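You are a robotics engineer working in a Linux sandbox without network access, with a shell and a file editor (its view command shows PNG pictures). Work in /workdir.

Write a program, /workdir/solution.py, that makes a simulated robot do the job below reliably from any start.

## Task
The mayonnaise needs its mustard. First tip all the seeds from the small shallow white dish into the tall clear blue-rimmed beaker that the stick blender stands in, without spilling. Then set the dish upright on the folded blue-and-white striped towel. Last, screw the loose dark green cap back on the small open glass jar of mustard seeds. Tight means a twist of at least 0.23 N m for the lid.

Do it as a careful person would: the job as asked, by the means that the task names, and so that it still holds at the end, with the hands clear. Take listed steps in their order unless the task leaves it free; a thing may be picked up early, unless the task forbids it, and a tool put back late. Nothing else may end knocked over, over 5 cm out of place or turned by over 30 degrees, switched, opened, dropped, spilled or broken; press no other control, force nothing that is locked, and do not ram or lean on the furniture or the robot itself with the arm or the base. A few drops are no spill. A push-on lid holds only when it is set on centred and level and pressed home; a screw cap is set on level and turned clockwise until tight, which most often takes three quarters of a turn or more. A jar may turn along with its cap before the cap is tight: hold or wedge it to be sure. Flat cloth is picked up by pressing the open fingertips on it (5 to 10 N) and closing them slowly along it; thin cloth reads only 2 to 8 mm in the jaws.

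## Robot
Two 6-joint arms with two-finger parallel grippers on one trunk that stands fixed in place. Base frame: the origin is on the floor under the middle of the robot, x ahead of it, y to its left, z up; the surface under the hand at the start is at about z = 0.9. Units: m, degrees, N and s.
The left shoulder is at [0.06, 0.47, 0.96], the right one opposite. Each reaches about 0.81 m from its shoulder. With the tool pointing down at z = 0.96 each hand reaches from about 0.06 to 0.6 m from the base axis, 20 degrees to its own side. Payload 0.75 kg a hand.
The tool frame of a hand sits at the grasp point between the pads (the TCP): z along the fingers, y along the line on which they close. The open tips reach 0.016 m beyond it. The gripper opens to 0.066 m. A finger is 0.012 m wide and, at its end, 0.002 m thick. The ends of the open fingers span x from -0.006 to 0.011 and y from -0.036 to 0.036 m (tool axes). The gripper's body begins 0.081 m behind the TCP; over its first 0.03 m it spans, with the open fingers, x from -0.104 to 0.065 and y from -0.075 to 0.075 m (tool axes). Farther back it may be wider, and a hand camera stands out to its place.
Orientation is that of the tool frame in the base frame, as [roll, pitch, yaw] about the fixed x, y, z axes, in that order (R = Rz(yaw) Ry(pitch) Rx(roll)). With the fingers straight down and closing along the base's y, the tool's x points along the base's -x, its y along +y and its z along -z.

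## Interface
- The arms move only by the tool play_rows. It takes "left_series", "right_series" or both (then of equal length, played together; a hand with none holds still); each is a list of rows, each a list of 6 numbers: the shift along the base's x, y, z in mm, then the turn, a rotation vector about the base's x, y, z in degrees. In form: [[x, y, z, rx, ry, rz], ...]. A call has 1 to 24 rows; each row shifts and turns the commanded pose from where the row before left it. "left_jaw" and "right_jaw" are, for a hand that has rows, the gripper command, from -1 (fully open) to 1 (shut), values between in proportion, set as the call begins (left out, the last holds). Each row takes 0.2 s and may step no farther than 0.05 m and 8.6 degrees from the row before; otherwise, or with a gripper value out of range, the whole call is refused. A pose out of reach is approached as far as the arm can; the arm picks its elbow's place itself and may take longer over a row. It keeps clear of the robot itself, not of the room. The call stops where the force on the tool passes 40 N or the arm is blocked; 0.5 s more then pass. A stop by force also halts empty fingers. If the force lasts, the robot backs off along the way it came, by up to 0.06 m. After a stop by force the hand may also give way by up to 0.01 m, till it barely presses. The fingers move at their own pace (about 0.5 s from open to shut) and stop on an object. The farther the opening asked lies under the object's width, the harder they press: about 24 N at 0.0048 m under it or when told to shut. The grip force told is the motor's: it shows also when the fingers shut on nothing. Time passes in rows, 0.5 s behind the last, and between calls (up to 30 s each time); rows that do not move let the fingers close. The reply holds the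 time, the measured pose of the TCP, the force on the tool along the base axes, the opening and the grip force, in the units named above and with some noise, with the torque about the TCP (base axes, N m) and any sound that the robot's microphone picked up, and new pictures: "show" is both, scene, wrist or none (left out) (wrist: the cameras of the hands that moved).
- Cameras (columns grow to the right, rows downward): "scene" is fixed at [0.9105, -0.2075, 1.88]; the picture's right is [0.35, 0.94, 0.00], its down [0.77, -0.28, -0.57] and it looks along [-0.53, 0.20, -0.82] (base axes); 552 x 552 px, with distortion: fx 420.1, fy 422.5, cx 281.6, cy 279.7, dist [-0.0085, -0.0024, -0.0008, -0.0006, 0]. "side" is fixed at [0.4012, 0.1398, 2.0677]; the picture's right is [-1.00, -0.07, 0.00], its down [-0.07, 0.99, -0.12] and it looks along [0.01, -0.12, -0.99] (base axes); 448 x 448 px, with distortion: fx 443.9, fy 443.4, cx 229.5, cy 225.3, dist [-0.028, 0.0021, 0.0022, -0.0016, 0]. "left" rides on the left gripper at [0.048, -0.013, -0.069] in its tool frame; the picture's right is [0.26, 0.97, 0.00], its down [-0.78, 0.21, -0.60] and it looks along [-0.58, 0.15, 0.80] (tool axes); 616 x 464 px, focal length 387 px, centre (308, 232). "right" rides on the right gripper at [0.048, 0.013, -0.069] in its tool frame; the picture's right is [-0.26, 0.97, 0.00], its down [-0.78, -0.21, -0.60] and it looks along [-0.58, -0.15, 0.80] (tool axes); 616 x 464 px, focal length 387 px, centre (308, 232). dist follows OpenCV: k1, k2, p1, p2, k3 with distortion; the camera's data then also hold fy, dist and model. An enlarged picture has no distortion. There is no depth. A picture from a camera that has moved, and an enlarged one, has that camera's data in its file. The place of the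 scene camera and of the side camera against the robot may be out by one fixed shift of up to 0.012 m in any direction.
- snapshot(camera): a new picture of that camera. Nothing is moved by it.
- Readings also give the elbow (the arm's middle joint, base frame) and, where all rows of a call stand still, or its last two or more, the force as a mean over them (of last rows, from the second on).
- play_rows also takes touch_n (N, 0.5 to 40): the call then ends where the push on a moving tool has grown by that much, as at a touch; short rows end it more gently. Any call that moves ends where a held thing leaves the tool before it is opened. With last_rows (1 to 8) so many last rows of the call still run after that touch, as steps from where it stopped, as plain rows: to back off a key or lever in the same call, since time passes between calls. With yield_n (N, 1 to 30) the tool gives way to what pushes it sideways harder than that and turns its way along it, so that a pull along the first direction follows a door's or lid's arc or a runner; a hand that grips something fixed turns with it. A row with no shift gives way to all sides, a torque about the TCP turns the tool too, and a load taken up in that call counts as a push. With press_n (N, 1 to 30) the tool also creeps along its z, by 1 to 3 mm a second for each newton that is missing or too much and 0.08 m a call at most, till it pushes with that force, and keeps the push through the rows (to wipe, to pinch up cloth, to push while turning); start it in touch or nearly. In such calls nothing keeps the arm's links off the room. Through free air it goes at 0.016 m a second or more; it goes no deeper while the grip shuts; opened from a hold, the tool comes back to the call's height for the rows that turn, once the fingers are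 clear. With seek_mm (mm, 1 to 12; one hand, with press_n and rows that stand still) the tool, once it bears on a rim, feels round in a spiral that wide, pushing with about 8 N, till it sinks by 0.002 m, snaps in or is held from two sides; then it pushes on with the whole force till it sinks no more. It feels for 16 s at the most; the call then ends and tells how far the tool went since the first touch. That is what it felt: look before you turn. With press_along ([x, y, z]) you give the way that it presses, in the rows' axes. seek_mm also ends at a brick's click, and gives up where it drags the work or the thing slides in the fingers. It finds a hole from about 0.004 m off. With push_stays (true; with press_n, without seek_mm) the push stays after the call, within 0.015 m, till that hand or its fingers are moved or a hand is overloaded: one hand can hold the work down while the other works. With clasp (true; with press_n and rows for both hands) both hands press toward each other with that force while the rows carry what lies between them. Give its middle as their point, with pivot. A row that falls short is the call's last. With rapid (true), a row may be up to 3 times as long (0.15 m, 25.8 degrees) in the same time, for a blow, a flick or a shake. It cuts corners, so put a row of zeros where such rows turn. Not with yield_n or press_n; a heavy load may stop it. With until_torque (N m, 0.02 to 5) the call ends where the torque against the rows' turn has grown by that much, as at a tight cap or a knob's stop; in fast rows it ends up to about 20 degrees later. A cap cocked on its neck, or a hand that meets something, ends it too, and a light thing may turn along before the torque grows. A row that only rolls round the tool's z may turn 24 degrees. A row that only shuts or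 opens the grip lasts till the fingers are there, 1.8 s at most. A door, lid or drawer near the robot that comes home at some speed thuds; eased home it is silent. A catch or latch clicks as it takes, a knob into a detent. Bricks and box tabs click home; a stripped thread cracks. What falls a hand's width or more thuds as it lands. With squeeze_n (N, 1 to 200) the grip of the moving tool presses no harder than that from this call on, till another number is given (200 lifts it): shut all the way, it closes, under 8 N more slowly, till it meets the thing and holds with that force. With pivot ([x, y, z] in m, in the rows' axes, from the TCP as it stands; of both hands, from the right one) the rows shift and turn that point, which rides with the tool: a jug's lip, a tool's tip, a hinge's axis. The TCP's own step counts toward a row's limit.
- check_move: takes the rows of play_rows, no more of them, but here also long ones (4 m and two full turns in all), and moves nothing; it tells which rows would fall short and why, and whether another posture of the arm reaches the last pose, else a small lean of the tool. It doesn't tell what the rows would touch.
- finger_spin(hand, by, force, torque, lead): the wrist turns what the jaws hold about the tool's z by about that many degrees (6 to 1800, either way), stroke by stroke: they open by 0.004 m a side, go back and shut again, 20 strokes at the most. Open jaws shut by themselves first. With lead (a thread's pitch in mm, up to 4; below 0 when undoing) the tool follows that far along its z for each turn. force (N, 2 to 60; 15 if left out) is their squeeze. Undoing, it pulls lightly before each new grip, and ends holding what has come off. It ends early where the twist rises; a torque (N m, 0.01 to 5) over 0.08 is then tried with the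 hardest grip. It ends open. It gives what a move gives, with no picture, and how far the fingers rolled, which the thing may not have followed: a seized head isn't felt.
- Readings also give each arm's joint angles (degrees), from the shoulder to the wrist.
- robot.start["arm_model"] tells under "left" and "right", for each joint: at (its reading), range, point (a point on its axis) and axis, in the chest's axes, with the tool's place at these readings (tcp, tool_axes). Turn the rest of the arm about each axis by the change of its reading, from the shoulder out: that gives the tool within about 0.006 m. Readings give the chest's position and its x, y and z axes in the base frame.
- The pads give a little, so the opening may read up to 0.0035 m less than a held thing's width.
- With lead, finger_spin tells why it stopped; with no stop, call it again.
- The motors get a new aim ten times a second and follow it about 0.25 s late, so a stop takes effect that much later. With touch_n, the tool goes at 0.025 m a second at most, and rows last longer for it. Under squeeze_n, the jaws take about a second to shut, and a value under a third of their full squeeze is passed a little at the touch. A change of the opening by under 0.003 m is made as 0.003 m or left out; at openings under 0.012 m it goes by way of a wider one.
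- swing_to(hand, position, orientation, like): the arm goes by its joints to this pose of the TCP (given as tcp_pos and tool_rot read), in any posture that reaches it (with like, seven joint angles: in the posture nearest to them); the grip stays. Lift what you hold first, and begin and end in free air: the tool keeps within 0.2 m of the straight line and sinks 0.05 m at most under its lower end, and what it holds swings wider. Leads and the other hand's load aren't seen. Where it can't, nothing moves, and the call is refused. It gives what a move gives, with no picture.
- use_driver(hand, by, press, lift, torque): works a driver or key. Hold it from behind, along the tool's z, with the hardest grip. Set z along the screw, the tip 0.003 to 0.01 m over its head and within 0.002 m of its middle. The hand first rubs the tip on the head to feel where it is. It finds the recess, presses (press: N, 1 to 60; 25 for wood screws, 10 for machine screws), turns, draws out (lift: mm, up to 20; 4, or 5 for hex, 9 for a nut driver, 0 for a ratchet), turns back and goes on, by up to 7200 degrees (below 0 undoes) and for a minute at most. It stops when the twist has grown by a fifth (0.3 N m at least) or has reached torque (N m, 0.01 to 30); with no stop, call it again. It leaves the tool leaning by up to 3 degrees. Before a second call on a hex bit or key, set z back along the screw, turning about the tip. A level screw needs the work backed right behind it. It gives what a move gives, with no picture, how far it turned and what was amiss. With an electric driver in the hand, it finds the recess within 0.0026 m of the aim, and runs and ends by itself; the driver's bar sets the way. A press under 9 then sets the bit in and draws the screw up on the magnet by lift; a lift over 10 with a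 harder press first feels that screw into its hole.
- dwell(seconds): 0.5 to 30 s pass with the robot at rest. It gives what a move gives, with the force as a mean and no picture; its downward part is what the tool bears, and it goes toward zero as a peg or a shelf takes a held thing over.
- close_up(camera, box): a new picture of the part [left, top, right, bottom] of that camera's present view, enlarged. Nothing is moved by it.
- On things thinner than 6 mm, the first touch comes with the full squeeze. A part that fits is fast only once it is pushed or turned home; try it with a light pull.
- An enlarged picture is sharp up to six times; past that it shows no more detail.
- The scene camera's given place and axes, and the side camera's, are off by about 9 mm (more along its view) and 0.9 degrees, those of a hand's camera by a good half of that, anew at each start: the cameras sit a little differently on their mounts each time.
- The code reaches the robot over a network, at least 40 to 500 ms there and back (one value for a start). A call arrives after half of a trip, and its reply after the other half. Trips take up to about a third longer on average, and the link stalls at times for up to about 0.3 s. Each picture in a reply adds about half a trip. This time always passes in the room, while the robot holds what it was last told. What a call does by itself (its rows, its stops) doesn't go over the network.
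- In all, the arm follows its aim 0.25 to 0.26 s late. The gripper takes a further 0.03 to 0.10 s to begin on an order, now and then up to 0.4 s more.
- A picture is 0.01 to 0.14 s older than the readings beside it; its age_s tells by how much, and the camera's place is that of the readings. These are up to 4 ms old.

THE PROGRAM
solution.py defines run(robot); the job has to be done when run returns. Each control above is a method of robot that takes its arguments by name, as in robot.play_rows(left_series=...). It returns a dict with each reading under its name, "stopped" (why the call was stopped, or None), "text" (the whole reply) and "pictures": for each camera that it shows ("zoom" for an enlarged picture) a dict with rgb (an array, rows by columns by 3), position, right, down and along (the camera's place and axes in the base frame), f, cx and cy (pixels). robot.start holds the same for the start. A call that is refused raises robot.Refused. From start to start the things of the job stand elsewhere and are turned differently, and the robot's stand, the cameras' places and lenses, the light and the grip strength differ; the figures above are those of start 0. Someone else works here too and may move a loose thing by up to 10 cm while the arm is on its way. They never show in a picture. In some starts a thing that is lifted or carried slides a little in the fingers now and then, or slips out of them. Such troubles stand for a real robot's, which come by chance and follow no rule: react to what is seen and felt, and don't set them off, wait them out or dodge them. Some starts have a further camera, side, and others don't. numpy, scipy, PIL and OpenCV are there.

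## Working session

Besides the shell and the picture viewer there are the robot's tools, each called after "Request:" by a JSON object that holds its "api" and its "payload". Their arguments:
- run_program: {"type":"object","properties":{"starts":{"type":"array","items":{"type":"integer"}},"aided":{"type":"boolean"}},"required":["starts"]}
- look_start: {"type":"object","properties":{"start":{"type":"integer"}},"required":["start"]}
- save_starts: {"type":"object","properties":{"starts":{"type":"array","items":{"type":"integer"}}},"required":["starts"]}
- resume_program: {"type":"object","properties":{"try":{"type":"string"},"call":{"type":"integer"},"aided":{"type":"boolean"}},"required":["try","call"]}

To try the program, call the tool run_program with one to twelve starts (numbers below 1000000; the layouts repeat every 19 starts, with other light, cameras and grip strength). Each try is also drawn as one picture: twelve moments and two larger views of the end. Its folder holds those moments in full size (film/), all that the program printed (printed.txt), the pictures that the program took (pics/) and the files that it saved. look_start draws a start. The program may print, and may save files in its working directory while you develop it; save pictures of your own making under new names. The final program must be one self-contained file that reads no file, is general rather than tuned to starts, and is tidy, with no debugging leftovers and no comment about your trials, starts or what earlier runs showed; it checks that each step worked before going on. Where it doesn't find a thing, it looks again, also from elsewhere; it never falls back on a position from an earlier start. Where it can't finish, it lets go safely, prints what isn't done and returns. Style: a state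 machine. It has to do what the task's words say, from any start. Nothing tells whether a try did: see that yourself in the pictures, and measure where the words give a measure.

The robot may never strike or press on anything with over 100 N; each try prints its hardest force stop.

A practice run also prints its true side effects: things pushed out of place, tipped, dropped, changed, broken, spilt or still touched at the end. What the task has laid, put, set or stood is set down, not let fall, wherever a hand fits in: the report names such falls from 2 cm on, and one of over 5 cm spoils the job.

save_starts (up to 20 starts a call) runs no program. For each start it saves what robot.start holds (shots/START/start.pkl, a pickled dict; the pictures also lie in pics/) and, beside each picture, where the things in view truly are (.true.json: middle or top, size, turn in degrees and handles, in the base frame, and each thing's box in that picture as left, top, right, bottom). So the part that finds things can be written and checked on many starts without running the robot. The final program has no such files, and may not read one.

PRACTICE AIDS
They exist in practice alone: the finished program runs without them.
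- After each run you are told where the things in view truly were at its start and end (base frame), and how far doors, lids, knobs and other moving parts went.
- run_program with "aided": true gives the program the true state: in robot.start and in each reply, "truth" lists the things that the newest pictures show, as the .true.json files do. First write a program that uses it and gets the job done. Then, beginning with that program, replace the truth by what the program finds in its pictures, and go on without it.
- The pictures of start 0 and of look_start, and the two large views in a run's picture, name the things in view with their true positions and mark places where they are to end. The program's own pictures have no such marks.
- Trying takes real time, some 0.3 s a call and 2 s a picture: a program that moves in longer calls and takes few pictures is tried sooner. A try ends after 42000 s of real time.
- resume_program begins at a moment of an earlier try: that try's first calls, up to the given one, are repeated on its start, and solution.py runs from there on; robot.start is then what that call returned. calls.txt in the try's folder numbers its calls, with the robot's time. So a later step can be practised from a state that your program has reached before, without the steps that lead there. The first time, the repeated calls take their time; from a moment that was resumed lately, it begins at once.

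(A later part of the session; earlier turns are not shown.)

```bash
cd /workdir && cat src/70_eyes.py src/65_arm.py
```

```text
# --------------------------------------------------------------------------------------
# Looking
# --------------------------------------------------------------------------------------

LEAST_COLOUR = {"dish": 0.3, "jar": 0.25, "cap": 0.5, "beaker": 0.15, "towel": 0.0}
LEAST_MATCH = {"dish": 0.85, "jar": 0.7, "cap": 0.8, "beaker": 0.65, "towel": 0.8}
PLAY = {"dish": (0.002, 3.0), "cap": (0.001, 1.5)}    # how far a held thing may sit and lean toward a finger


class Eyes:
    def __init__(self, link, world, arms):
        self.link, self.world, self.arms = link, world, arms
        views = {camera: View(picture, camera) for camera, picture in link.readings["pictures"].items()}
        self.fixed = {camera: views[camera] for camera in ("scene", "side") if camera in views}
        self.nominal = {hand: inverse(arms[hand].tool_read) @ views[hand].given for hand in HANDS}
        world.front = max(counter_front(view) for view in self.fixed.values())

    def calibrate(self, arm):
        shots = []
        for opening in (0.05, FULL_OPENING):
            arm.set_jaws(opening, show="wrist")
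            shots.append((View(self.link.readings["pictures"][arm.hand]), arm.width))
        mount, share = camera_mount(arm.hand, self.nominal[arm.hand], shots)
        self.world.mount[arm.hand] = mount
        return share

    def view(self, camera, box=None, hide_arms=True):
        """A new picture, with the camera where it truly is and the robot masked out."""
        if box is None:
            view = View(self.link.call("snapshot", camera=camera)["pictures"][camera], camera)
        else:
            view = View(self.link.call("close_up", camera=camera, box=box)["pictures"]["zoom"], camera)
        if camera in HANDS:
            tool_read = view.given @ inverse(self.nominal[camera])
            view.joints_read = joints_near(camera, self.arms[camera].joints_read, tool_read)
            self.world.change_posture(camera, view.joints_read)
        view.frame = self.world.camera_frame(view)
        for hand, arm in self.arms.items():
            if hand == camera:
                hide_fingers(view, hand, self.tool_of(view), arm.width)
            elif hide_arms:
                view.hide_balls(arm.balls())
        return view

    def tool_of(self, view):
        return view.frame @ inverse(self.world.mount[view.camera])

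    def enlarged(self, camera, point, radius):
        """The part of a fixed camera's view round that point; None if it lies outside."""
        whole = self.fixed[camera]
        whole.frame = self.world.camera_frame(whole)
        middle = whole.project(point)
        if np.any(middle < 5) or np.any(middle > whole.size - 5):
            return None
        half = int(np.clip(radius * whole.scale_at(point), whole.size[0] / 12, whole.size[1] / 3))
        middle = np.clip(middle.astype(int), half, whole.size - half)
        return self.view(camera, np.r_[middle - half, middle + half].tolist())

    def sighted(self, name, view, guess, doubt):
        """Whether the view shows the thing standing near the guess. The world learns from it."""
        world, known = self.world, name in self.world.frames
        if name == "towel":
            fit = towel_fit(view, guess)
        else:
            fit = fitted(view, SHAPES[name], pose([*guess[:2], world.counter_z + world.support(name, guess)]), doubt)
        if known and norm(fit.place - world.place(name)) < (doubt + 0.003 if view.camera in HANDS else 0.015):
            alike = fit.match > 0.6 and fit.shown > 0.3
        else:
            coloured = known and name == "dish" or colour_share(view, name, fit.frame) >= LEAST_COLOUR[name]
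            alike = fit.match > LEAST_MATCH[name] - 0.08 * known and fit.shown > 0.5 and coloured
        if not alike:
            return False
        moved = not known or world.seems_moved(name, view, fit)
        if moved and known and view.camera in HANDS:
            # The arm may err instead; a fixed camera can tell.
            moved = not self.spot(name)
        if not world.take_in(name, view, fit, moved):
            return False
        if name == "beaker":
            world.lean_votes += blender_votes(view, world.place(name), world.leans)
        return True

    def guesses(self, name, view):
        """Where to look for the thing: where it was last, then where its colours or its outline show."""
        places = likely_places(view, name, self.world.counter_z, 5)
        if name not in self.world.frames:
            return places
        last = self.world.place(name)
        if name == "dish" and view.camera in self.fixed:
            places.insert(0, foot_at_height(view, fitted(view, SHAPES[name], pose(last), 0.12, 1.0), 0.02, last[2]))
        farthest = 0.6 if name == "cap" else 0.2
        return [last] + [place for place in places if 0.015 < norm(place - last) < farthest]

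    def spot(self, name, cameras=1):
        """Look for the thing with the fixed cameras, until so many of them have seen it."""
        seen = 0
        for camera in self.fixed:
            whole = self.view(camera)
            for guess in self.guesses(name, whole)[:1 if seen else None]:
                radius, height = FOOTPRINT[name]
                view = whole if name == "towel" else self.enlarged(camera, guess + 0.7 * height * UP, 0.06 + radius)
                if view is not None and self.sighted(name, view, guess, 0.035):
                    seen += 1
                    break
            if seen == cameras:
                break
        return seen > 0

    def glance(self, arm, name, doubt=0.025):
        """Look for the thing with the hand's camera, from where the hand is."""
        view = self.view(arm.hand)
        if arm.load is not None and arm.load.name != name:
            view.hide_hull(SHAPES[arm.load.name].body(self.tool_of(view) @ arm.load.frame))
        return any(self.sighted(name, view, guess, doubt) for guess in self.guesses(name, view))

    def load_seen(self, arm):
        """Find anew how the held thing sits in the fingers; False if it doesn't show there."""
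        view, name = self.view(arm.hand, hide_arms=False), arm.load.name
        tool = self.tool_of(view)
        taken, pinch = tool @ arm.load.taken, tool @ pose(FINGERTIP)
        fit = fitted_in_hand(view, SHAPES[name], taken, pinch, *PLAY[name])
        if name == "dish" and fit.match < 0.6:
            for droop in (15, 30, 45, 60):
                guess = turned_about(taken, pinch[:3, 3], turn(droop * taken[:3, 1]))
                other = fitted(view, SHAPES[name], guess, 0.015, 12.0)
                fit = other if other.match > max(fit.match, 0.7) else fit
        if fit.match < 0.4 or fit.shown < 0.1:
            return False
        arm.load = arm.load._replace(frame=inverse(tool) @ fit.frame)
        return True

    def seeds_left(self, arm):
        view = self.view(arm.hand, hide_arms=False)
        return seed_count(view, self.tool_of(view) @ arm.load.frame)

    def jar_in_hand(self):
        """Find anew how the jar sits in the right hand; the view that shows it, None if it isn't clear."""
        view, arm = self.view("right", hide_arms=False), self.arms["right"]
        tool = self.tool_of(view)
        fit = best_of(fitted(view, SHAPES["jar"], tool @ guess, doubt, 3.0)
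                      for guess, doubt in ((arm.load.frame, 0.006), (arm.load.taken, 0.006), (arm.load.taken, 0.014)))
        if fit.match < 0.6:
            return None
        arm.load = arm.load._replace(frame=inverse(tool) @ fit.frame)
        return view

    def cap_beside_neck(self, height):
        """How far the cap, at that height on the held jar, is off its neck; None if the right hand can't see."""
        view = self.jar_in_hand()
        if view is None:
            return None
        jar = self.tool_of(view) @ self.arms["right"].load.frame
        view.hide_hull(apply(jar, SHAPES["jar"].parts[1][0]), 3)
        offset, clearness = mouth_offset(view, apply(jar, height * UP))
        return offset if clearness > 0.34 + 20 * norm(offset) and np.abs(offset).max() < 0.0065 else None

    def cap_near(self, guess):
        """The cap's pose close to the guess, seen from the left hand; None if it doesn't show there."""
        view = self.view("left", hide_arms=False)
        fit = best_of(fitted(view, SHAPES["cap"], guess, 0.01, lean) for lean in (3.5, 8.0))
        return fit.frame if fit.match > 0.6 and colour_share(view, "cap", fit.frame) > 0.4 else None

    def jar_below(self, views):
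        """Where the jar stands, by its neck in these views from above; None if that doesn't show clearly."""
        fits = {view: fitted(view, SHAPES["jar"], self.world.frames["jar"], 0.012, 0.2) for view in views}
        fits = {view: fit for view, fit in fits.items() if fit.match > 0.6 and fit.shown > 0.3}
        if not fits:
            return None
        z = self.world.counter_z
        z = np.clip(np.median([fit.place[2] for fit in fits.values()]), z - 0.0025, z + 0.0005)
        places = {fit: foot_at_height(view, fit, 0.09, z) for view, fit in fits.items()}
        best = places[best_of(places)]
        return np.median([place for place in places.values() if norm(place - best) < 0.002], axis=0)


# --------------------------------------------------------------------------------------
# Moving an arm. Paths are planned in the joints, so that their friction can be made up for.
# --------------------------------------------------------------------------------------

SLACK = np.array([0.12, 0.82, 0.30, 0.10, 0.13, 0.08])    # how far a joint trails its aim
JITTER = np.array([0.07, 0.09, 0.12, 0.2, 0.15, 0.25])    # errors too small to be corrected
MOST_LAG = np.array([6.0, 10, 12, 25, 12, 25])
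MOST_PUSH = 0.02    # how far the aim may get ahead of a hand that is held back
FULL_SQUEEZE = 200


class Trouble(Exception):
    """A step did not go as planned."""


class HeldBack(Trouble):
    """A hand has met something on its way."""


class Link:
    """The robot with its latest readings."""

    def __init__(self, robot):
        self.robot, self.readings = robot, robot.start

    def call(self, control, **arguments):
        try:
            reply = getattr(self.robot, control)(**arguments)
        except self.robot.Refused as refusal:
            raise Trouble(f"{control} was refused: {refusal}") from refusal
        if "left_tcp_pos" in reply:
            self.readings = reply
        return reply


def joints_near(hand, q, tool):
    """The posture close to q that puts the tool exactly there."""
    weights = np.array([1000, 1000, 1000, 3, 3, 3.0])
    slopes = tool_slopes(hand, q) * weights[:, None]
    miss = change_between(tool_pose(hand, q), tool) * weights
    return q + np.linalg.solve(slopes.T @ slopes + 0.3 * np.eye(6), slopes.T @ miss)


def drawn_up(tool, distance):
    """The pose that far upward along the faces of the fingers."""
    return shifted(tool, distance * unit(UP - tool[2, 1] * tool[:3, 1]))


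def paced(hand, path, step):
    """The path in even rows of at most that length, with shorter ones at both ends."""
    tools = tool_pose(hand, path)
    changes = np.array([change_between(a, b) for a, b in zip(tools, tools[1:])])
    rows = np.max([norm(changes[:, :3]), norm(changes[:, 3:]) / 200, np.abs(np.diff(path, axis=0)).max(1) / 270],
                  axis=0) / step
    along = np.r_[0, np.cumsum(rows + 1e-9)]
    shares = np.r_[0, 0.4, np.ones(int(along[-1] + 0.2)), 0.4].cumsum()
    return np.column_stack([np.interp(shares / shares[-1] * along[-1], along, joint) for joint in path.T])


class Arm:
    def __init__(self, hand, link, world):
        self.hand, self.link, self.world = hand, link, world
        self.aim = self.rest = self.arrived = self.joints_read
        self.trailing = np.zeros(6)
        self.load = None

    def reading(self, name):
        return np.array(self.link.readings[f"{self.hand}_{name}"])

    @property
    def tool_read(self):
        return pose(self.reading("tcp_pos"), Rotation.from_euler("xyz", self.reading("tool_rot"), True).as_matrix())

    @property
    def joints_read(self):
        rough = np.delete(self.reading("joint angles"), 2) * JOINT_SENSE[self.hand]
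        return joints_near(self.hand, rough, self.tool_read)

    @property
    def joints(self):
        return self.joints_read + self.world.joint_errors(self.hand)

    @property
    def tool(self):
        return tool_pose(self.hand, self.joints)

    @property
    def width(self):
        return float(self.reading("width"))

    @property
    def held(self):
        return self.tool @ self.load.frame

    def holding_at(self, place):
        """The tool's pose that has the load upright at this place."""
        return upright(self.held, place) @ inverse(self.load.frame)

    def balls(self, load=None):
        return arm_balls(self.hand, self.joints, hand_balls(self.hand, self.width, load))

    def take(self, name, in_hand):
        self.load = Load(name, in_hand, in_hand)

    def let_go(self, opening):
        self.set_jaws(opening, squeeze_n=FULL_SQUEEZE)
        self.load = None

    def play(self, aims, opening=None, **options):
        """Send the joints' aim through these postures, one to a row; why that was stopped, if it was."""
        tools = tool_pose(self.hand, np.array([self.aim, *aims]))
        rows = [(change_between(a, b) * [1000, 1000, 1000, 1, 1, 1]).round(4).tolist() for a, b in zip(tools, tools[1:])]
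        if opening is not None:
            options[f"{self.hand}_jaw"] = float(np.clip(1 - 2 * opening / FULL_OPENING, -1, 1))
        reply = self.link.call("play_rows", **{f"{self.hand}_series": rows}, **options)
        self.aim = aims[-1]
        self.check_arrival(reply)
        return reply["stopped"]

    def check_arrival(self, reply):
        """Where the arm was stopped or fell short, its aim is where it stands; only a stop on torque is wanted."""
        astray = "out of reach" in reply["text"] or np.any(np.abs(self.aim - self.joints_read) > MOST_LAG)
        if reply["stopped"] or astray:
            self.aim, self.arrived, self.trailing = self.joints_read, self.joints_read, np.zeros(6)
            if "torque grew" not in str(reply["stopped"]):
                raise Trouble(f"the {self.hand} arm didn't get there: {reply['stopped'] or 'it fell short'}")

    def note_creep(self):
        """A standing joint creeps toward its aim, and then trails it by less."""
        self.trailing = np.clip(self.trailing - (self.joints_read - self.arrived) / SLACK, -1, 1)
        self.arrived = self.joints_read

    def set_jaws(self, opening, bearing=0.0, **options):
        """Move the fingers. The arm rests meanwhile so that it doesn't creep, or bears down a little."""
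        self.note_creep()
        aim = self.aim + (bearing * LOWER - self.trailing) * SLACK
        self.trailing = bearing * LOWER
        self.play([aim] * 6, opening, **options)

    def follow(self, path, step=0.03, pause=2, **options):
        """Go through these postures; whether a stop on torque has ended the move."""
        self.note_creep()
        aims = [self.aim]
        for move in np.diff(paced(self.hand, np.vstack([self.joints, path]), step), axis=0):
            taken_up = (np.sign(move) - self.trailing) * ramp(np.abs(move), 0.01, 0.03)
            self.trailing = self.trailing + taken_up
            ends = np.array([aims[-1], aims[-1] + move + taken_up * SLACK])
            row = change_between(*tool_pose(self.hand, ends))
            aims += list(np.linspace(*ends, int(max(norm(row[:3]) / 0.045, norm(row[3:]) / 8.2)) + 2)[1:])
        aims += [aims[-1]] * pause
        for first in range(1, len(aims) - pause, 24):
            if self.play(aims[first:first + 24], **options):
                return True
        self.arrived = self.joints_read
        return False

    def swing(self, q):
        """Go to the posture by the robot's own joint move."""
        aim, trailing = q - self.world.joint_errors(self.hand), np.sign(q - self.joints)
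        tool = tool_pose(self.hand, aim)
        reply = self.link.call("swing_to", hand=self.hand, position=tool[:3, 3].tolist(),
                               orientation=Rotation.from_matrix(tool[:3, :3]).as_euler("xyz", True).tolist(),
                               like=np.insert(aim * JOINT_SENSE[self.hand], 2, 0).tolist())
        self.aim, self.arrived, self.trailing = aim, self.joints_read, trailing
        self.check_arrival(reply)

    def settle(self, q, within, tries=6):
        """Creep up on the posture until the tool is that close to its place. Ease off if it doesn't get on."""
        lag = self.aim - self.trailing * SLACK - self.joints_read
        for _ in range(tries):
            miss = change_between(self.tool, tool_pose(self.hand, q))
            if norm(miss[:3]) < within and norm(miss[3:]) < 500 * within:
                return
            self.follow([np.where(np.abs(q - self.joints) > JITTER, q, self.joints)], 0.01, pause=3)
            eased = self.joints_read + self.trailing * SLACK + lag
            if norm(change_between(*tool_pose(self.hand, np.array([eased, self.aim])))[:3]) > MOST_PUSH:
                self.play(np.linspace(self.aim, eased, 6))
                raise HeldBack(f"something is in the way of the {self.hand} hand")

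    def path_through(self, tools):
        path = joint_path(self.hand, self.joints, tools)
        if path is None:
            raise Trouble(f"the {self.hand} arm can't reach that far")
        return path

    def move(self, tool, step=0.02, within=0.004, tries=6):
        """Take the tool straight to this pose."""
        path = self.path_through(straight(self.tool, tool, 0.008, 3.0))
        self.follow(path, step)
        self.settle(path[-1], within, tries)

    def rise(self, height, step=0.012):
        self.move(drawn_up(self.tool, height), step, tries=0)

    def stir(self, radius):
        """Take the hanging tool once round a small circle, by the waist and the wrist so that it keeps bearing down."""
        joints = np.eye(6)[[0, 4]]
        circle = np.vstack([radius * heading(np.arange(0, 361, 30)), np.zeros(3)])
        turns = np.linalg.solve(tool_slopes(self.hand, self.joints)[:2] @ joints.T, circle[:, :2].T)
        self.follow(self.joints + turns.T @ joints, radius / 2)

    def travel(self, room, q, within=0.004):
        """Take the arm through free air to this posture. Rows can't steer a straight wrist, so it swings past that."""
        path = room.route(self.joints, q)
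        if path is None:
            raise Trouble(f"the {self.hand} arm has no free way")
        straight_wrist = np.flatnonzero(np.abs(path[:-1, 4]) < STRAIGHT_WRIST)
        if len(straight_wrist):
            self.follow(path[:straight_wrist[0] + 1])
            path = path[straight_wrist[-1] + 1:]
            self.swing(path[0])
        self.follow(path)
        self.settle(q, within)
```

```bash
cd /workdir && cat dev/spill.py dev/show.py dev/slides.py | head -120; ls runs/024_start46 runs/024_start46/film; ls runs/024_start46/pics | grep png | sed -n 1,80p | tr '\n' ' '
```

```text
exec(open('/workdir/dev/lib.py').read())
import os
ims=[];lab=[]
for d in sorted(glob.glob('/workdir/runs/'+sys.argv[1])):
    log=pickle.load(open(d+'/log.pkl','rb'))
    e=[e for e in log[-3:] if e[0]=='close_up' and e[1]['camera']=='scene'][-2]
    ims.append(cv2.imdecode(e[2]['pictures']['zoom']['rgb'],1)); lab.append(os.path.basename(d))
sheet(ims,4,400,lab)
exec(open('/workdir/dev/lib.py').read())
log=load(sys.argv[1]); ims=[];lab=[]
size=int(sys.argv[2]); cols=int(sys.argv[3])
for i in map(int,sys.argv[4:]):
    for c,p in log[i][2]['pictures'].items(): ims.append(p['rgb']); lab.append(f'{i} {c}')
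sheet(ims,cols,size,lab)
import pickle,sys,glob,os,numpy as np
for d in sorted(glob.glob('/workdir/runs/'+(sys.argv[1] if len(sys.argv)>1 else '*'))):
    if not os.path.exists(d+'/notes.txt'): continue
    log=pickle.load(open(d+'/log.pkl','rb'))
    for h in('left','right'):
        s='';shut=False;w=None
        for i,e in enumerate(log):
            c,k,r=e[:3]
            if h+'_series' not in k: continue
            W,F,z=r[h+'_width']*1e3,r[h+'_grip_force'],r[h+'_tcp_pos'][2]
            if h+'_jaw' in k:
                if s and moved: print(os.path.basename(d),h[0],s,f'| end {r["clock"]-t0:.0f}s')
                shut=k[h+'_jaw']>.99 and W<15; s=f'[{i}] w{W:.1f} F{F:.0f}' if shut else ''; w=W; t0=tl=r['clock']; z0=z; moved=False
            elif shut:
                moved=True
                if abs(W-w)>.5: s+=f'  ({tl-t0:.0f}-{r["clock"]-t0:.0f}s dz{(z-z0)*100:.0f}) w{W:.1f} F{F:.0f}'+(' OUT' if r['stopped'] and 'left the tool' in r['stopped'] else ''); w=W
                tl=r['clock']
        if s and moved: print(os.path.basename(d),h[0],s)
runs/024_start46:
calls.txt
check.pkl
film
film.png
log.pkl
notes.txt
pics
printed.txt
solution.py

runs/024_start46/film:
00_0s.png
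01_16s.png
02_52s.png
03_79s.png
04_109s.png
05_139s.png
06_188s.png
07_217s.png
08_265s.png
09_326s.png
10_454s.png
11_472s.png
000_left.png 000_right.png 000_scene.png 000_side.png 001_left.png 002_left.png 003_right.png 005_right.png 006_scene.png 007_zoom.png 008_zoom.png 009_side.png 010_zoom.png 011_scene.png 012_zoom.png 013_side.png 014_zoom.png 015_scene.png 016_zoom.png 017_side.png 018_zoom.png 019_scene.png 020_zoom.png 021_side.png 022_zoom.png 023_scene.png 024_side.png 027_left.png 029_left.png 032_left.png 034_left.png 038_left.png 042_left.png 052_left.png 053_scene.png 054_zoom.png 058_left.png 061_left.png 064_left.png 084_left.png 087_left.png 091_left.png 100_left.png 101_scene.png 102_zoom.png 106_left.png 107_left.png 108_scene.png 109_zoom.png 112_left.png 117_left.png 118_left.png 120_left.png 121_scene.png 123_left.png 124_left.png 125_scene.png 134_left.png 136_scene.png 138_right.png 144_right.png 145_scene.png 146_zoom.png 148_right.png 150_right.png 152_right.png 160_right.png 162_scene.png 163_zoom.png 167_left.png 169_left.png 172_left.png 174_left.png 176_left.png 178_left.png 182_left.png 188_left.png 192_left.png 196_left.png 197_right.png 
```

```bash
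cd /workdir && cat src/75_plans.py
```

```text
# --------------------------------------------------------------------------------------
# Plans: choices of posture, weighed by strain, nearness to things and the way there
# --------------------------------------------------------------------------------------

ALL_ROUND = np.arange(-180.0, 180.0, 10.0)
WALL_SLOPE, PINCH_DEPTH, PINCH_OPENING = 70.0, 0.0205, 0.022
JAR_GRIP_HEIGHT = 0.064
# The cap's lower edge above the jar's foot.
CAP_HOVER, CAP_OVER_RIM, CAP_ON_RIM, CAP_SET_ON, CAP_TIGHT = 0.114, 0.1035, 0.1, 0.089, 0.086
STROKE, THREAD_PITCH = 120.0, 0.003
FULL_TILT = 116.0


def ranked(cost, count):
    """The indices of the lowest finite costs."""
    order = np.argsort(cost, axis=None)[:count]
    return [np.unravel_index(i, cost.shape) for i in order if np.isfinite(cost.flat[i])]


def detour(q, start):
    return np.nan_to_num(np.abs(q - start)).sum(-1) / 400


def lookout(room, mount, point, start, distance=0.2):
    """A posture that shows the point from above, between the fingers; None if there is none."""
    sight = unit(FINGERTIP + 0.005 * UP - mount[:3, 3])
    swing, dip, roll = np.meshgrid([-25.0, 0, 25], np.arange(30.0, 95, 10), np.arange(-150.0, 151, 30))
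    rot = pointing(azimuth_of(point - SHOULDER[room.hand]) + swing, dip, roll)
    q = postures(room.hand, pose(point - rot @ (mount[:3, 3] + distance * sight), rot))[0]
    cost = room.cost(q, 0.02) + detour(q, start) + np.abs(np.degrees(np.arcsin(-rot[..., 2, :] @ sight)) - 58) / 20
    return next((q[i] for i in ranked(cost, 1)), None)


def rim_grip(side, lean):
    """The tool's pose in the dish's frame for a pinch on the rim, with the hand's camera on the upper side."""
    down = about(1, WALL_SLOPE) @ X
    y = side * np.cross(down, Y)
    z = np.cos(np.radians(lean)) * down + side * np.sin(np.radians(lean)) * Y
    rot = np.column_stack([np.cross(y, z), y, z])
    return pose([-0.0408, side * lean / 8000, 0.03] + PINCH_DEPTH * down - rot @ FINGERTIP, rot)


RIM_GRIPS = [(rim_grip(side, lean), dislike) for side, lean, dislike in
             ((1, 35, 0.0), (-1, 35, 0.5), (1, 15, 1.0), (-1, 15, 1.5), (-1, 44, 1.5))]


def pinch_depth(in_hand):
    """How far below the rim the fingertips hold the dish."""
    return SHAPES["dish"].height - apply(inverse(in_hand), FINGERTIP)[2]


def droop_of(load):
    """How far a dish that has tipped in the fingers hangs below its place there; 0 for one that hasn't."""
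    change = inverse(load.taken) @ load.frame
    if load.name != "dish" or tilt_of(change) < 20:
        return 0.0
    return -apply(change, SHAPES["dish"].parts[0][0])[:, 2].min()


def pouring(world, lip, azimuth, tilt, rise):
    """Poses of the dish, tilted toward the azimuth, with that point of its rim over the beaker's free side."""
    rot = about(2, azimuth) @ about(1, tilt) @ about(2, -lip)
    belly = np.array([(-0.018, 0, -0.03), (-0.009, 0, -0.022), (-0.002, 0, -0.013), (0.001, 0, -0.002)])
    hang = -(about(1, tilt)[..., 2, :] @ belly.T).min(-1)
    aim = world.place("beaker") - 0.017 * heading(world.blender_azimuth) - 0.008 * heading(azimuth)
    # While no seed can leave yet, the dish stays back, where the arm reaches more easily.
    back = 0.05 * ramp(tilt, 52, 20)[..., None] * unit((SHOULDER["left"] - world.place("beaker")) * [1, 1, 0])
    aim = aim + back + (SHAPES["beaker"].height + rise + hang)[..., None] * UP
    return pose(aim - (rot @ (0.0415 * heading(lip) + 0.03 * UP)[..., None])[..., 0], rot)


def ways_to_pour(world, room, in_hand):
    """Joint paths from level to tipped out, each with its cost, best first. The dish may veer as it tilts."""
    def rated(lip, azimuth, rise, share):
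        q = postures(room.hand, pouring(world, lip, azimuth, FULL_TILT * share, rise) @ inverse(in_hand))[0]
        return q, room.cost(q) + 50 * rise + ramp(np.abs(lip), 70, 110)

    lips, rises, shares = np.arange(-110.0, 111, 10), np.array([0.018, 0.03]), np.linspace(0, 1, 9)
    _, table = rated(*np.meshgrid(lips, ALL_ROUND, rises, shares, indexing="ij"))
    veers = np.array(list(itertools.product(range(-6, 7, 2), repeat=2)))
    cost = np.array([np.max([np.roll(table[..., k], np.round(veer * (0.75 - share)).astype(int), (0, 1))
                             for k, share in enumerate(shares)], axis=0) + 0.04 * norm(veer) for veer in veers])
    ways, shares = [], np.linspace(0, 1, 30)
    for veer, lip, azimuth, rise in ranked(cost, 30):
        angles = np.c_[[lips[lip], ALL_ROUND[azimuth]]] + 10 * np.outer(veers[veer], shares - 0.75)
        q, costs = rated(*angles, rises[rise], shares)
        if np.isfinite(costs).all() and np.abs(np.diff(q, axis=0)).max() < 12:
            ways.append((costs.max() + 0.04 * norm(veers[veer]), q))
    return sorted(ways, key=lambda way: way[0])[:8]


def level_carry(room, in_hand, start, goal):
    """A joint path between two postures on which the held thing stays upright; None if there is none."""
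    first, last = tool_pose(room.hand, np.array([start, goal])) @ in_hand
    first = upright(first, first[:3, 3])
    height = max(first[2, 3], last[2, 3]) + 0.01
    for inward, early in itertools.product((0.0, 0.04, 0.1), (0.0, 0.5)):
        over = nudged(first, np.r_[inward * unit(SHOULDER[room.hand] - first[:3, 3]),
                                   early * change_between(first, last)[3:]])
        over[2, 3] = height
        frames = straight(first, over, 0.012, 4.0) + straight(over, last, 0.012, 4.0)
        path = joint_path(room.hand, start, frames @ inverse(in_hand))
        if path is not None and np.abs(path[-1] - goal).max() < 1:
            gaps = room.clearance(path)
            if gaps.min() > min(gaps[0] - 0.001, 0.01):
                return path
    return None


def ways_to_pinch(room, place, grip, start):
    """Postures that pinch the dish standing there with this grip, each with its cost, best first."""
    heights = np.array([0.0, 0.02, 0.05])[:, None] * UP
    q = postures(room.hand, pose(place + heights, about(2, ALL_ROUND)[:, None]) @ grip)[0]
    q[np.abs(np.diff(q, axis=1)).max((1, 2)) > 40] = np.nan
    cost = room.cost(q).max(-1) + 0.3 * detour(q[:, 0], start)
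    return [(cost[i], q[i][0]) for i in ranked(cost, 10)]


def way_to_set_down(room, places, in_hand, start):
    """The posture a little over the first of these places that the held thing can be stood on, and the place."""
    heights = np.array([0.012, 0.04])[:, None] * UP
    for place in places:
        q = postures(room.hand, pose(place + heights, about(2, ALL_ROUND)[:, None]) @ inverse(in_hand))[0]
        q[np.abs(q[:, 1] - q[:, 0]).max(1) > 40] = np.nan
        for i in ranked(room.cost(q).max(-1) + detour(q[:, 1], start), 1):
            return q[i][1], place
    return None, None


def jar_grip(place, azimuth):
    """The tool's pose for holding the jar from the side, low enough to leave its neck to the other hand."""
    rot = pointing(azimuth, 8.0)
    return pose(place + JAR_GRIP_HEIGHT * UP - 0.005 * rot[..., 2], rot)


def before_jar(place, azimuth):
    return jar_grip(place - 0.065 * heading(azimuth) + 0.012 * UP, azimuth)


def ways_to_hold_jar(room, place, work_place):
    """The best sides from which to take and move the jar: the cost, the azimuth and the postures on the way."""
    azimuths = azimuth_of(place - SHOULDER[room.hand]) + np.arange(-45.0, 46, 7.5)
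    tools = [before_jar(place, azimuths), jar_grip(place, azimuths), jar_grip(work_place, azimuths)]
    q = postures(room.hand, np.stack(tools, 1))
    q[np.abs(np.diff(q, axis=2)).max((2, 3)) > 40] = np.nan
    cost = room.cost(q).max(-1) + np.nan_to_num(np.abs(q[..., 1, 3])) / 100
    return [(cost[i], azimuths[i[1]], q[i]) for i in ranked(cost, 3)]


def cap_grip(frame, azimuth, ahead=0.0):
    """The tool's pose for holding the cap from above, the fingertips short of its lower edge."""
    rot = pointing(azimuth, 90.0)
    return frame @ pose(0.02 * UP - ahead * rot[..., 0], rot)


def way_to_screw(room, jar):
    """The cost and the first azimuth of the stroke that has most room over the jar."""
    heights = np.array([CAP_TIGHT, CAP_HOVER])[:, None] * UP
    q = postures(room.hand, cap_grip(jar @ pose(heights), ALL_ROUND[:, None]))[0]
    cost = room.cost(q).max(-1)
    cost = np.max([np.roll(cost, k) for k in range(int(STROKE / 10) + 1)], axis=0)
    return next(((cost[i], ALL_ROUND[i]) for i in ranked(cost, 1)), (np.inf, None))


def way_to_reach_cap(room, frame, start, above):
    """The cost and the azimuth of the best grip on a cap in this pose, coming from so far above it."""
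    heights = np.array([0.0, above])[:, None] * UP
    q = postures(room.hand, cap_grip(frame @ pose(heights), ALL_ROUND[:, None]))[0]
    cost = room.cost(q).max(-1) + detour(q[:, 0], start)
    return next(((cost[i], ALL_ROUND[i]) for i in ranked(cost, 1)), (np.inf, None))
```

```bash
cd /workdir && python dev/show.py 024_start46 500 3 45 50 82 87 90 93 2>&1 | tail
```

```text
(no output)
```

View /workdir/dev/m.png

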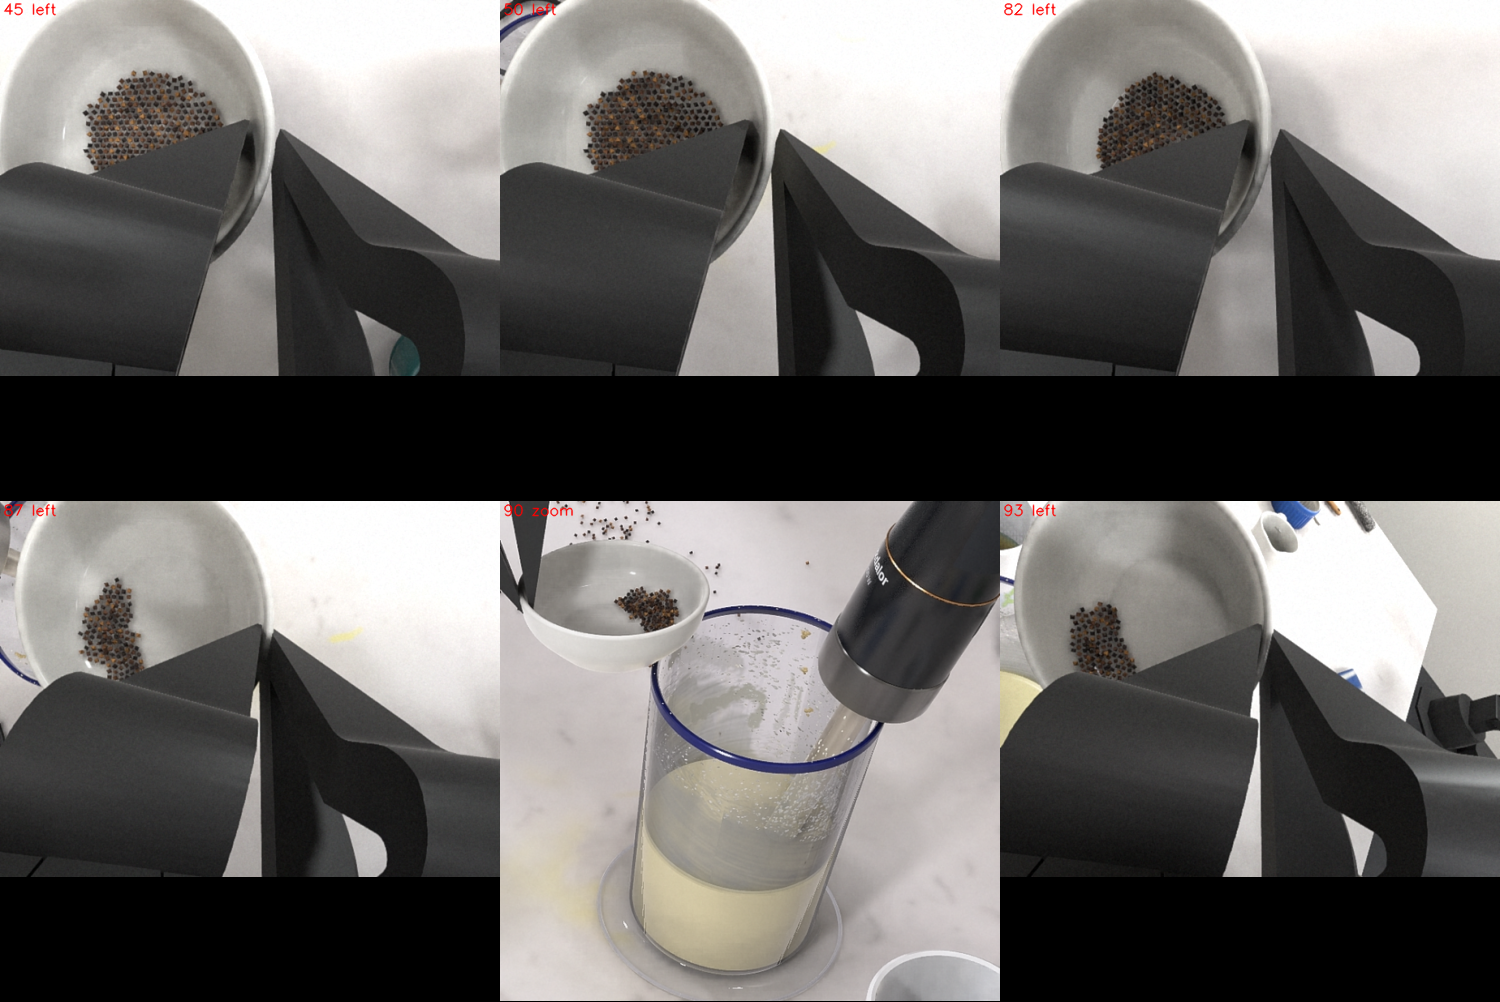

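```bash
cd /workdir && cat dev/main.py dev/resume.py dev/stop_at.py dev/build.sh dev/ed.py; cat dev/e11.py
```

```text
def _fmt(n):
    t = TRUE.get(n)
    return f"{t['centre']} yaw {t['yaw']:.0f} tilt {t.get('tilt')}" if t else ''
def _wrap(cls, name, before=None, after=None):
    f = getattr(cls, name)
    def g(self, *a, **k):
        if before: before(self, *a, **k)
        r = f(self, *a, **k)
        if after: after(self, r, *a, **k)
        return r
    setattr(cls, name, g)
for _s in State:
    if hasattr(Job, _s.name.lower()): _wrap(Job, _s.name.lower(), lambda self, _n=_s.name: (note('=====', _n, 't', self.link.readings['clock']), _checkpoint(self, _n)))
FITS = []
CHECK = {}
def _checkpoint(job, name):
    d = dict(state=name, world=job.world.__dict__, true=TRUE, readings={k: v for k, v in job.link.readings.items() if k not in ('pictures', 'truth')},
             arms={h: {k: (tuple(v) if isinstance(v, tuple) else v) for k, v in a.__dict__.items() if k not in ('link', 'world')} for h, a in job.arms.items()},
             job={k: v for k, v in job.__dict__.items() if not isinstance(v, (Link, World, Arm, Eyes)) and k != 'arms'}, dish_arm=job.dish_arm.hand,
             eyes={k: v for k, v in job.eyes.__dict__.items() if k not in ('link', 'world', 'arms', 'fixed')}, cams=list(job.eyes.fixed))
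    CHECK[len(LOG) - 1] = pickle.dumps(d)
def _restore(robot, blob):
    d = pickle.loads(blob)
    class R:
        Refused = robot.Refused
        def __getattr__(s, k): return getattr(robot, k)
    r = R(); r.start = dict(d['readings'], pictures={c: robot.snapshot(camera=c)['pictures'][c] for c in d['cams'] + ['left']})
    r.start['pictures']['right'] = r.start['pictures']['left']
    job = Job(r); job.world.__dict__.update(d['world']); job.__dict__.update(d['job']); job.eyes.__dict__.update(d['eyes']); TRUE.update(d['true'])
    for h, a in job.arms.items():
        a.__dict__.update(d['arms'][h]); a.load = a.load and Load(*a.load)
    job.dish_arm = job.arms[d['dish_arm']]; job.first = State[d['state']]
    note('RESUMED; extra calls', len(d['cams']) + 1)
    return job
BLOB = None
_fitted, _towel_fit = fitted, towel_fit
def fitted(view, shape, guess, *a):
    f = _fitted(view, shape, guess, *a); FITS.append(f)
    LOG[-1][3].setdefault('fits', []).append(([n for n, s in SHAPES.items() if s is shape][0], view.frame.copy(), guess, a, f.frame, f.match, f.shown)); LOG[-1][3]['free'] = cv2.imencode('.png', (view.free * 255).astype(np.uint8))[1]
    return f
_fih = fitted_in_hand
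def fitted_in_hand(view, shape, guess, *a):
    f = _fih(view, shape, guess, *a); FITS.append(f)
    LOG[-1][3].setdefault('fits', []).append(([n for n, s in SHAPES.items() if s is shape][0], view.frame.copy(), guess, a, f.frame, f.match, f.shown)); LOG[-1][3]['free'] = cv2.imencode('.png', (view.free * 255).astype(np.uint8))[1]
    return f
def towel_fit(view, guess):
    f = _towel_fit(view, guess); FITS.append(f); return f
_STACK = []; _CHI = [0]
def _t_before(self, name, view, fit, moved):
    _CHI[0] = f"chi {self._surprise(self._loosened(name) if moved else self.doubt, *self._sighting(name, view, fit)):.0f}" + (' MOVED' if moved and name in self.frames else '')
_wrap(World, 'take_in', _t_before)
def _s_after(self, r, name, view, guess, doubt):
    f = FITS[_STACK.pop()]; t = TRUE.get(name)
    p = self.world.place(name) if r else f.place
    note('see' if r else '  no', name, view.camera, f'm{f.match:.2f} s{f.shown:.2f} c{colour_share(view, name, f.frame):.2f}', ((p[:2] - t['centre'][:2]) * 1e3).round(1) if t else p.round(3), _CHI[0]); _CHI[0] = ''
_wrap(Eyes, 'sighted', lambda *a: _STACK.append(len(FITS)), _s_after)
def _l_after(self, r, arm, view=None):
    f = FITS[-1]; n = arm.load.name; w = arm.tool @ arm.load.frame
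    note('held' if r else 'NOT held', n, f'm{f.match:.2f} s{f.shown:.2f} w{arm.width*1e3:.1f} F{arm.reading("grip_force"):.0f}', f'depth {pinch_depth(arm.load.frame)*1e3:.1f}' if n == 'dish' else (arm.load.frame[:3, 3] * 1e3).round(1), apply(w, SHAPES[n].height / 2 * UP).round(3), f'tilt {angle_between(w[:3, 2], UP):.0f} |', _fmt(n))
_wrap(Eyes, 'load_seen', None, _l_after)
def _rel():
    c, j = TRUE.get('cap'), TRUE.get('jar')
    return f"| true {((np.array(c['centre']) - j['centre']) * 1e3).round() + [0, 0, 41]} tilt {c.get('tilt')} rel yaw {wrapped(c['yaw'] - j['yaw']):.0f} jar yaw {j['yaw']:.0f} tilt {j.get('tilt')} z {j['centre'][2]}" if c and j else ''
JOB = []
_wrap(Job, '__init__', lambda self, r: JOB.append(self))
def _c_after(self, r, guess):
    f = max(FITS[-2:], key=lambda f: f.match)
    note('on jar' if r is not None else 'not on jar', f'm{f.match:.2f} s{f.shown:.2f}', ((f.place - guess[:3, 3] + CAP_SET_ON * UP) * 1e3).round(1), f'tilt {angle_between(f.axis, UP):.1f} turned {JOB[-1].turned:.0f}', _rel())
_wrap(Eyes, 'cap_near', None, _c_after)
_mo = mouth_offset
def mouth_offset(view, point):
    r = _mo(view, point); f = FITS[-1]
    LOG[-1][3]['mouth'] = dict(point=point, r=r, true=pickle.dumps(TRUE), left=inverse(JOB[-1].sighted_jar()) @ JOB[-1].left.held, cap=JOB[-1].left.held)
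    note('mouth', (r[0][:2] * 1e3).round(1), f'clear {r[1]:.2f} jar m{f.match:.2f} s{f.shown:.2f}', np.degrees(f.axis[:2]).round(1), f'z {f.place[2]:.4f}'); return r
def _b_after(self, r, *a, **k):
    NOTES.pop(); f = FITS[-1]; note('cap at', (r * 1e3).round(1), f'm{f.match:.2f} tilt {tilt_of(self.left.held):.0f} in hand', (self.left.load.frame[:3, 3] * 1e3).round(1), _rel())
_wrap(Job, 'cap_over_jar', None, _b_after)
_wrap(Arm, 'stir', lambda self, r: note('stir', r * 1e3))
def _tw(self, r):
    c, j = TRUE.get('cap'), TRUE.get('jar'); t = f' {r:.2f}' + (f"({wrapped(c['yaw'] - j['yaw']):.0f},{j['yaw']:.0f})" if c and j else '')
    if ' twist ' in NOTES[-1]: NOTES[-1] += t
    else: note('twist' + t)
_wrap(Job, 'twist', None, _tw)
def _sl(self, r, arm):
    note('seeds left', r); LOG[-1][3]['seeds'] = dict(cam=inverse(arm.load.frame) @ self.world.mount[arm.hand], tool=inverse(arm.load.frame), width=arm.width)
_wrap(Eyes, 'seeds_left', None, _sl)
_wrap(Eyes, 'calibrate', None, lambda self, r, arm: note('mount', arm.hand, r))
_LAG = []
def _st_after(self, r, *a, **k):
    d = norm(change_between(*tool_pose(self.hand, np.array([self.joints_read + self.trailing * SLACK + _LAG[-1], self.aim])))[:3])
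    if d > 0.009: note('windup', self.hand, round(d * 1e3))
_wrap(Arm, 'settle', lambda self, *a, **k: _LAG.append(self.aim - self.trailing * SLACK - self.joints_read), _st_after)
_wrap(Job, 'line_up', lambda self, arm, name, *a: note('line up', name))
def _jb(self, r, views):
    note('neck', r, f'counter {self.world.counter_z:.4f}', *[f'm{f.match:.2f} s{f.shown:.2f} {((f.place - r) * 1e3).round(1) if r is not None else f.place}' for f in FITS[-3:]])
_wrap(Eyes, 'jar_below', None, _jb)
def _jh(self, r):
    a = self.arms['right']; f = best_of(FITS[-3:]); FITS.append(f)
    if not JOB[-1].left.load: note('jar in hand', f'm{f.match:.2f}', ((apply(a.load.frame, .064 * UP) - apply(a.load.taken, .064 * UP)) * 1e3).round(1))
_wrap(Eyes, 'jar_in_hand', None, _jh)
_print = print
def print(*a): note('PRINT', *a); _print(*a)
_run = run
def run(robot):
    try: (lambda j: j.run(j.__dict__.pop('first')))(_restore(robot, BLOB)) if BLOB else _run(robot)
    except Exception: note(traceback.format_exc()); _print('CRASH')
    try:
        e = JOB[-1].eyes
        for c in e.fixed: e.enlarged(c, e.world.place('beaker') + .03 * UP, .13)
        e.enlarged('scene', np.array([.47, .08, .92]), .25)
    except Exception: note(traceback.format_exc())
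    note('END', *[f'\n   {n} {_fmt(n)}' for n in THINGS if n in TRUE])
    finish(); pickle.dump(CHECK, open('check.pkl', 'wb'))
import sys,pickle,glob,base64,zlib
d=sorted(glob.glob('/workdir/runs/'+sys.argv[1]))[-1]; C=pickle.load(open(d+'/check.pkl','rb'))
ks=[k for k,b in C.items() if pickle.loads(b)['state']==sys.argv[2]]; k=ks[int(sys.argv[3]) if len(sys.argv)>3 else 0]
open('/workdir/solution.py','a').write(f"\nimport base64,zlib\nBLOB=zlib.decompress(base64.b64decode({base64.b64encode(zlib.compress(C[k]))!r}))\n"); print(d.split('/')[-1],'call',k,'of',ks)
def _stop(self): return State.DONE
Job.hold_jar = _stop
#!/bin/bash
cd /workdir && cat src/*.py dev/trace.py dev/main.py $1 > solution.py && python -c "import solution"
def sub(f,a,b):
    import glob
    f=glob.glob('/workdir/src/'+f+'*')[0] if f[0].isdigit() else f
    s=open(f).read(); assert s.count(a)==1,(f,a,s.count(a)); open(f,'w').write(s.replace(a,b))
def redef(f,name,new):
    """replace a def (method or function) by new text"""
    import glob,re
    f=glob.glob('/workdir/src/'+f+'*')[0]; L=open(f).read().split('\n')
    i=[k for k,l in enumerate(L) if re.match(r'\s*def '+name+r'\(',l)]; assert len(i)==1,(name,i); i=i[0]
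    ind=len(L[i])-len(L[i].lstrip()); j=i+1
    while j<len(L) and (not L[j].strip() or len(L[j])-len(L[j].lstrip())>ind): j+=1
    while not L[j-1].strip(): j-=1
    new=new.strip('\n').split('\n') if new.strip() else []
    if not new:
        while not L[i-1].strip(): i-=1
    open(f,'w').write('\n'.join(L[:i]+new+L[j:]))

def _sweep(self):
    global WALL_SLOPE, PINCH_DEPTH
    arm = self.left
    self.inspect(arm, "dish")
    for slope, depth in VARIANTS:
        WALL_SLOPE, PINCH_DEPTH = slope, depth / 1000
        grip = rim_grip(1, 35)
        try:
            q = ways_to_pinch(self.room(arm, ["dish", "towel"], PINCH_OPENING), self.world.place("dish"), grip, arm.joints)[0][1]
            facing = (tool_pose(arm.hand, q) @ inverse(grip))[:3, :3]
            self.hover(arm, tool_pose(arm.hand, q), [0.05, 0.07, 0.1, 0.13])
            self.has_moved(arm, "dish")
            arm.set_jaws(PINCH_OPENING)
            self.line_up(arm, "dish", lambda place: pose(place + (0.008 + PINCH_DEPTH) * UP, facing) @ grip)
            t0 = dict(TRUE['dish'])
            arm.move(pose(self.world.place("dish"), facing) @ grip, 0.008, within=0.0013)
            t1 = dict(TRUE['dish']); n = len(LOG); down = arm.tool
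            self.close_on(arm, "dish", arm.tool @ inverse(grip))
            t2 = dict(TRUE['dish']); p2 = arm.tool[:3, 3]
            arm.rise(0.02, 0.008)
            self.eyes.load_seen(arm)
            t3 = TRUE['dish']; rel = lambda a, b, d=0: ((np.array(a['centre']) - b['centre'] - d) * 1e3).round()
            note('VAR', slope, depth, 'w', [round(LOG[k][2]['left_width'] * 1e3, 1) for k in range(n, n + 4)], 'down', rel(t1, t0), t1.get('tilt'), 'close', rel(t2, t1), t2.get('tilt'),
                 'lift', rel(t3, t2, arm.tool[:3, 3] - p2), t3.get('tilt'), f'fit depth {pinch_depth(arm.load.frame) * 1e3:.1f} m{FITS[-1].match:.2f}')
            arm.move(down, 0.005, within=0.002, tries=1)
        except (Trouble, IndexError) as e:
            note('VAR', slope, depth, repr(e))
        arm.let_go(0.024); arm.rise(0.04); self.world.set_moved('dish', self.world.frames['dish'])
    return State.DONE
Job.pinch_dish = _sweep
VARIANTS = [(74, 16.5), (74, 20), (74, 23), (68, 17), (68, 20), (68, 23), (68, 26), (62, 20), (62, 24), (62, 28), (74, 14), (74, 12), (74, 10), (74, 8), (68, 14), (68, 11), (80, 14), (80, 11)]
```

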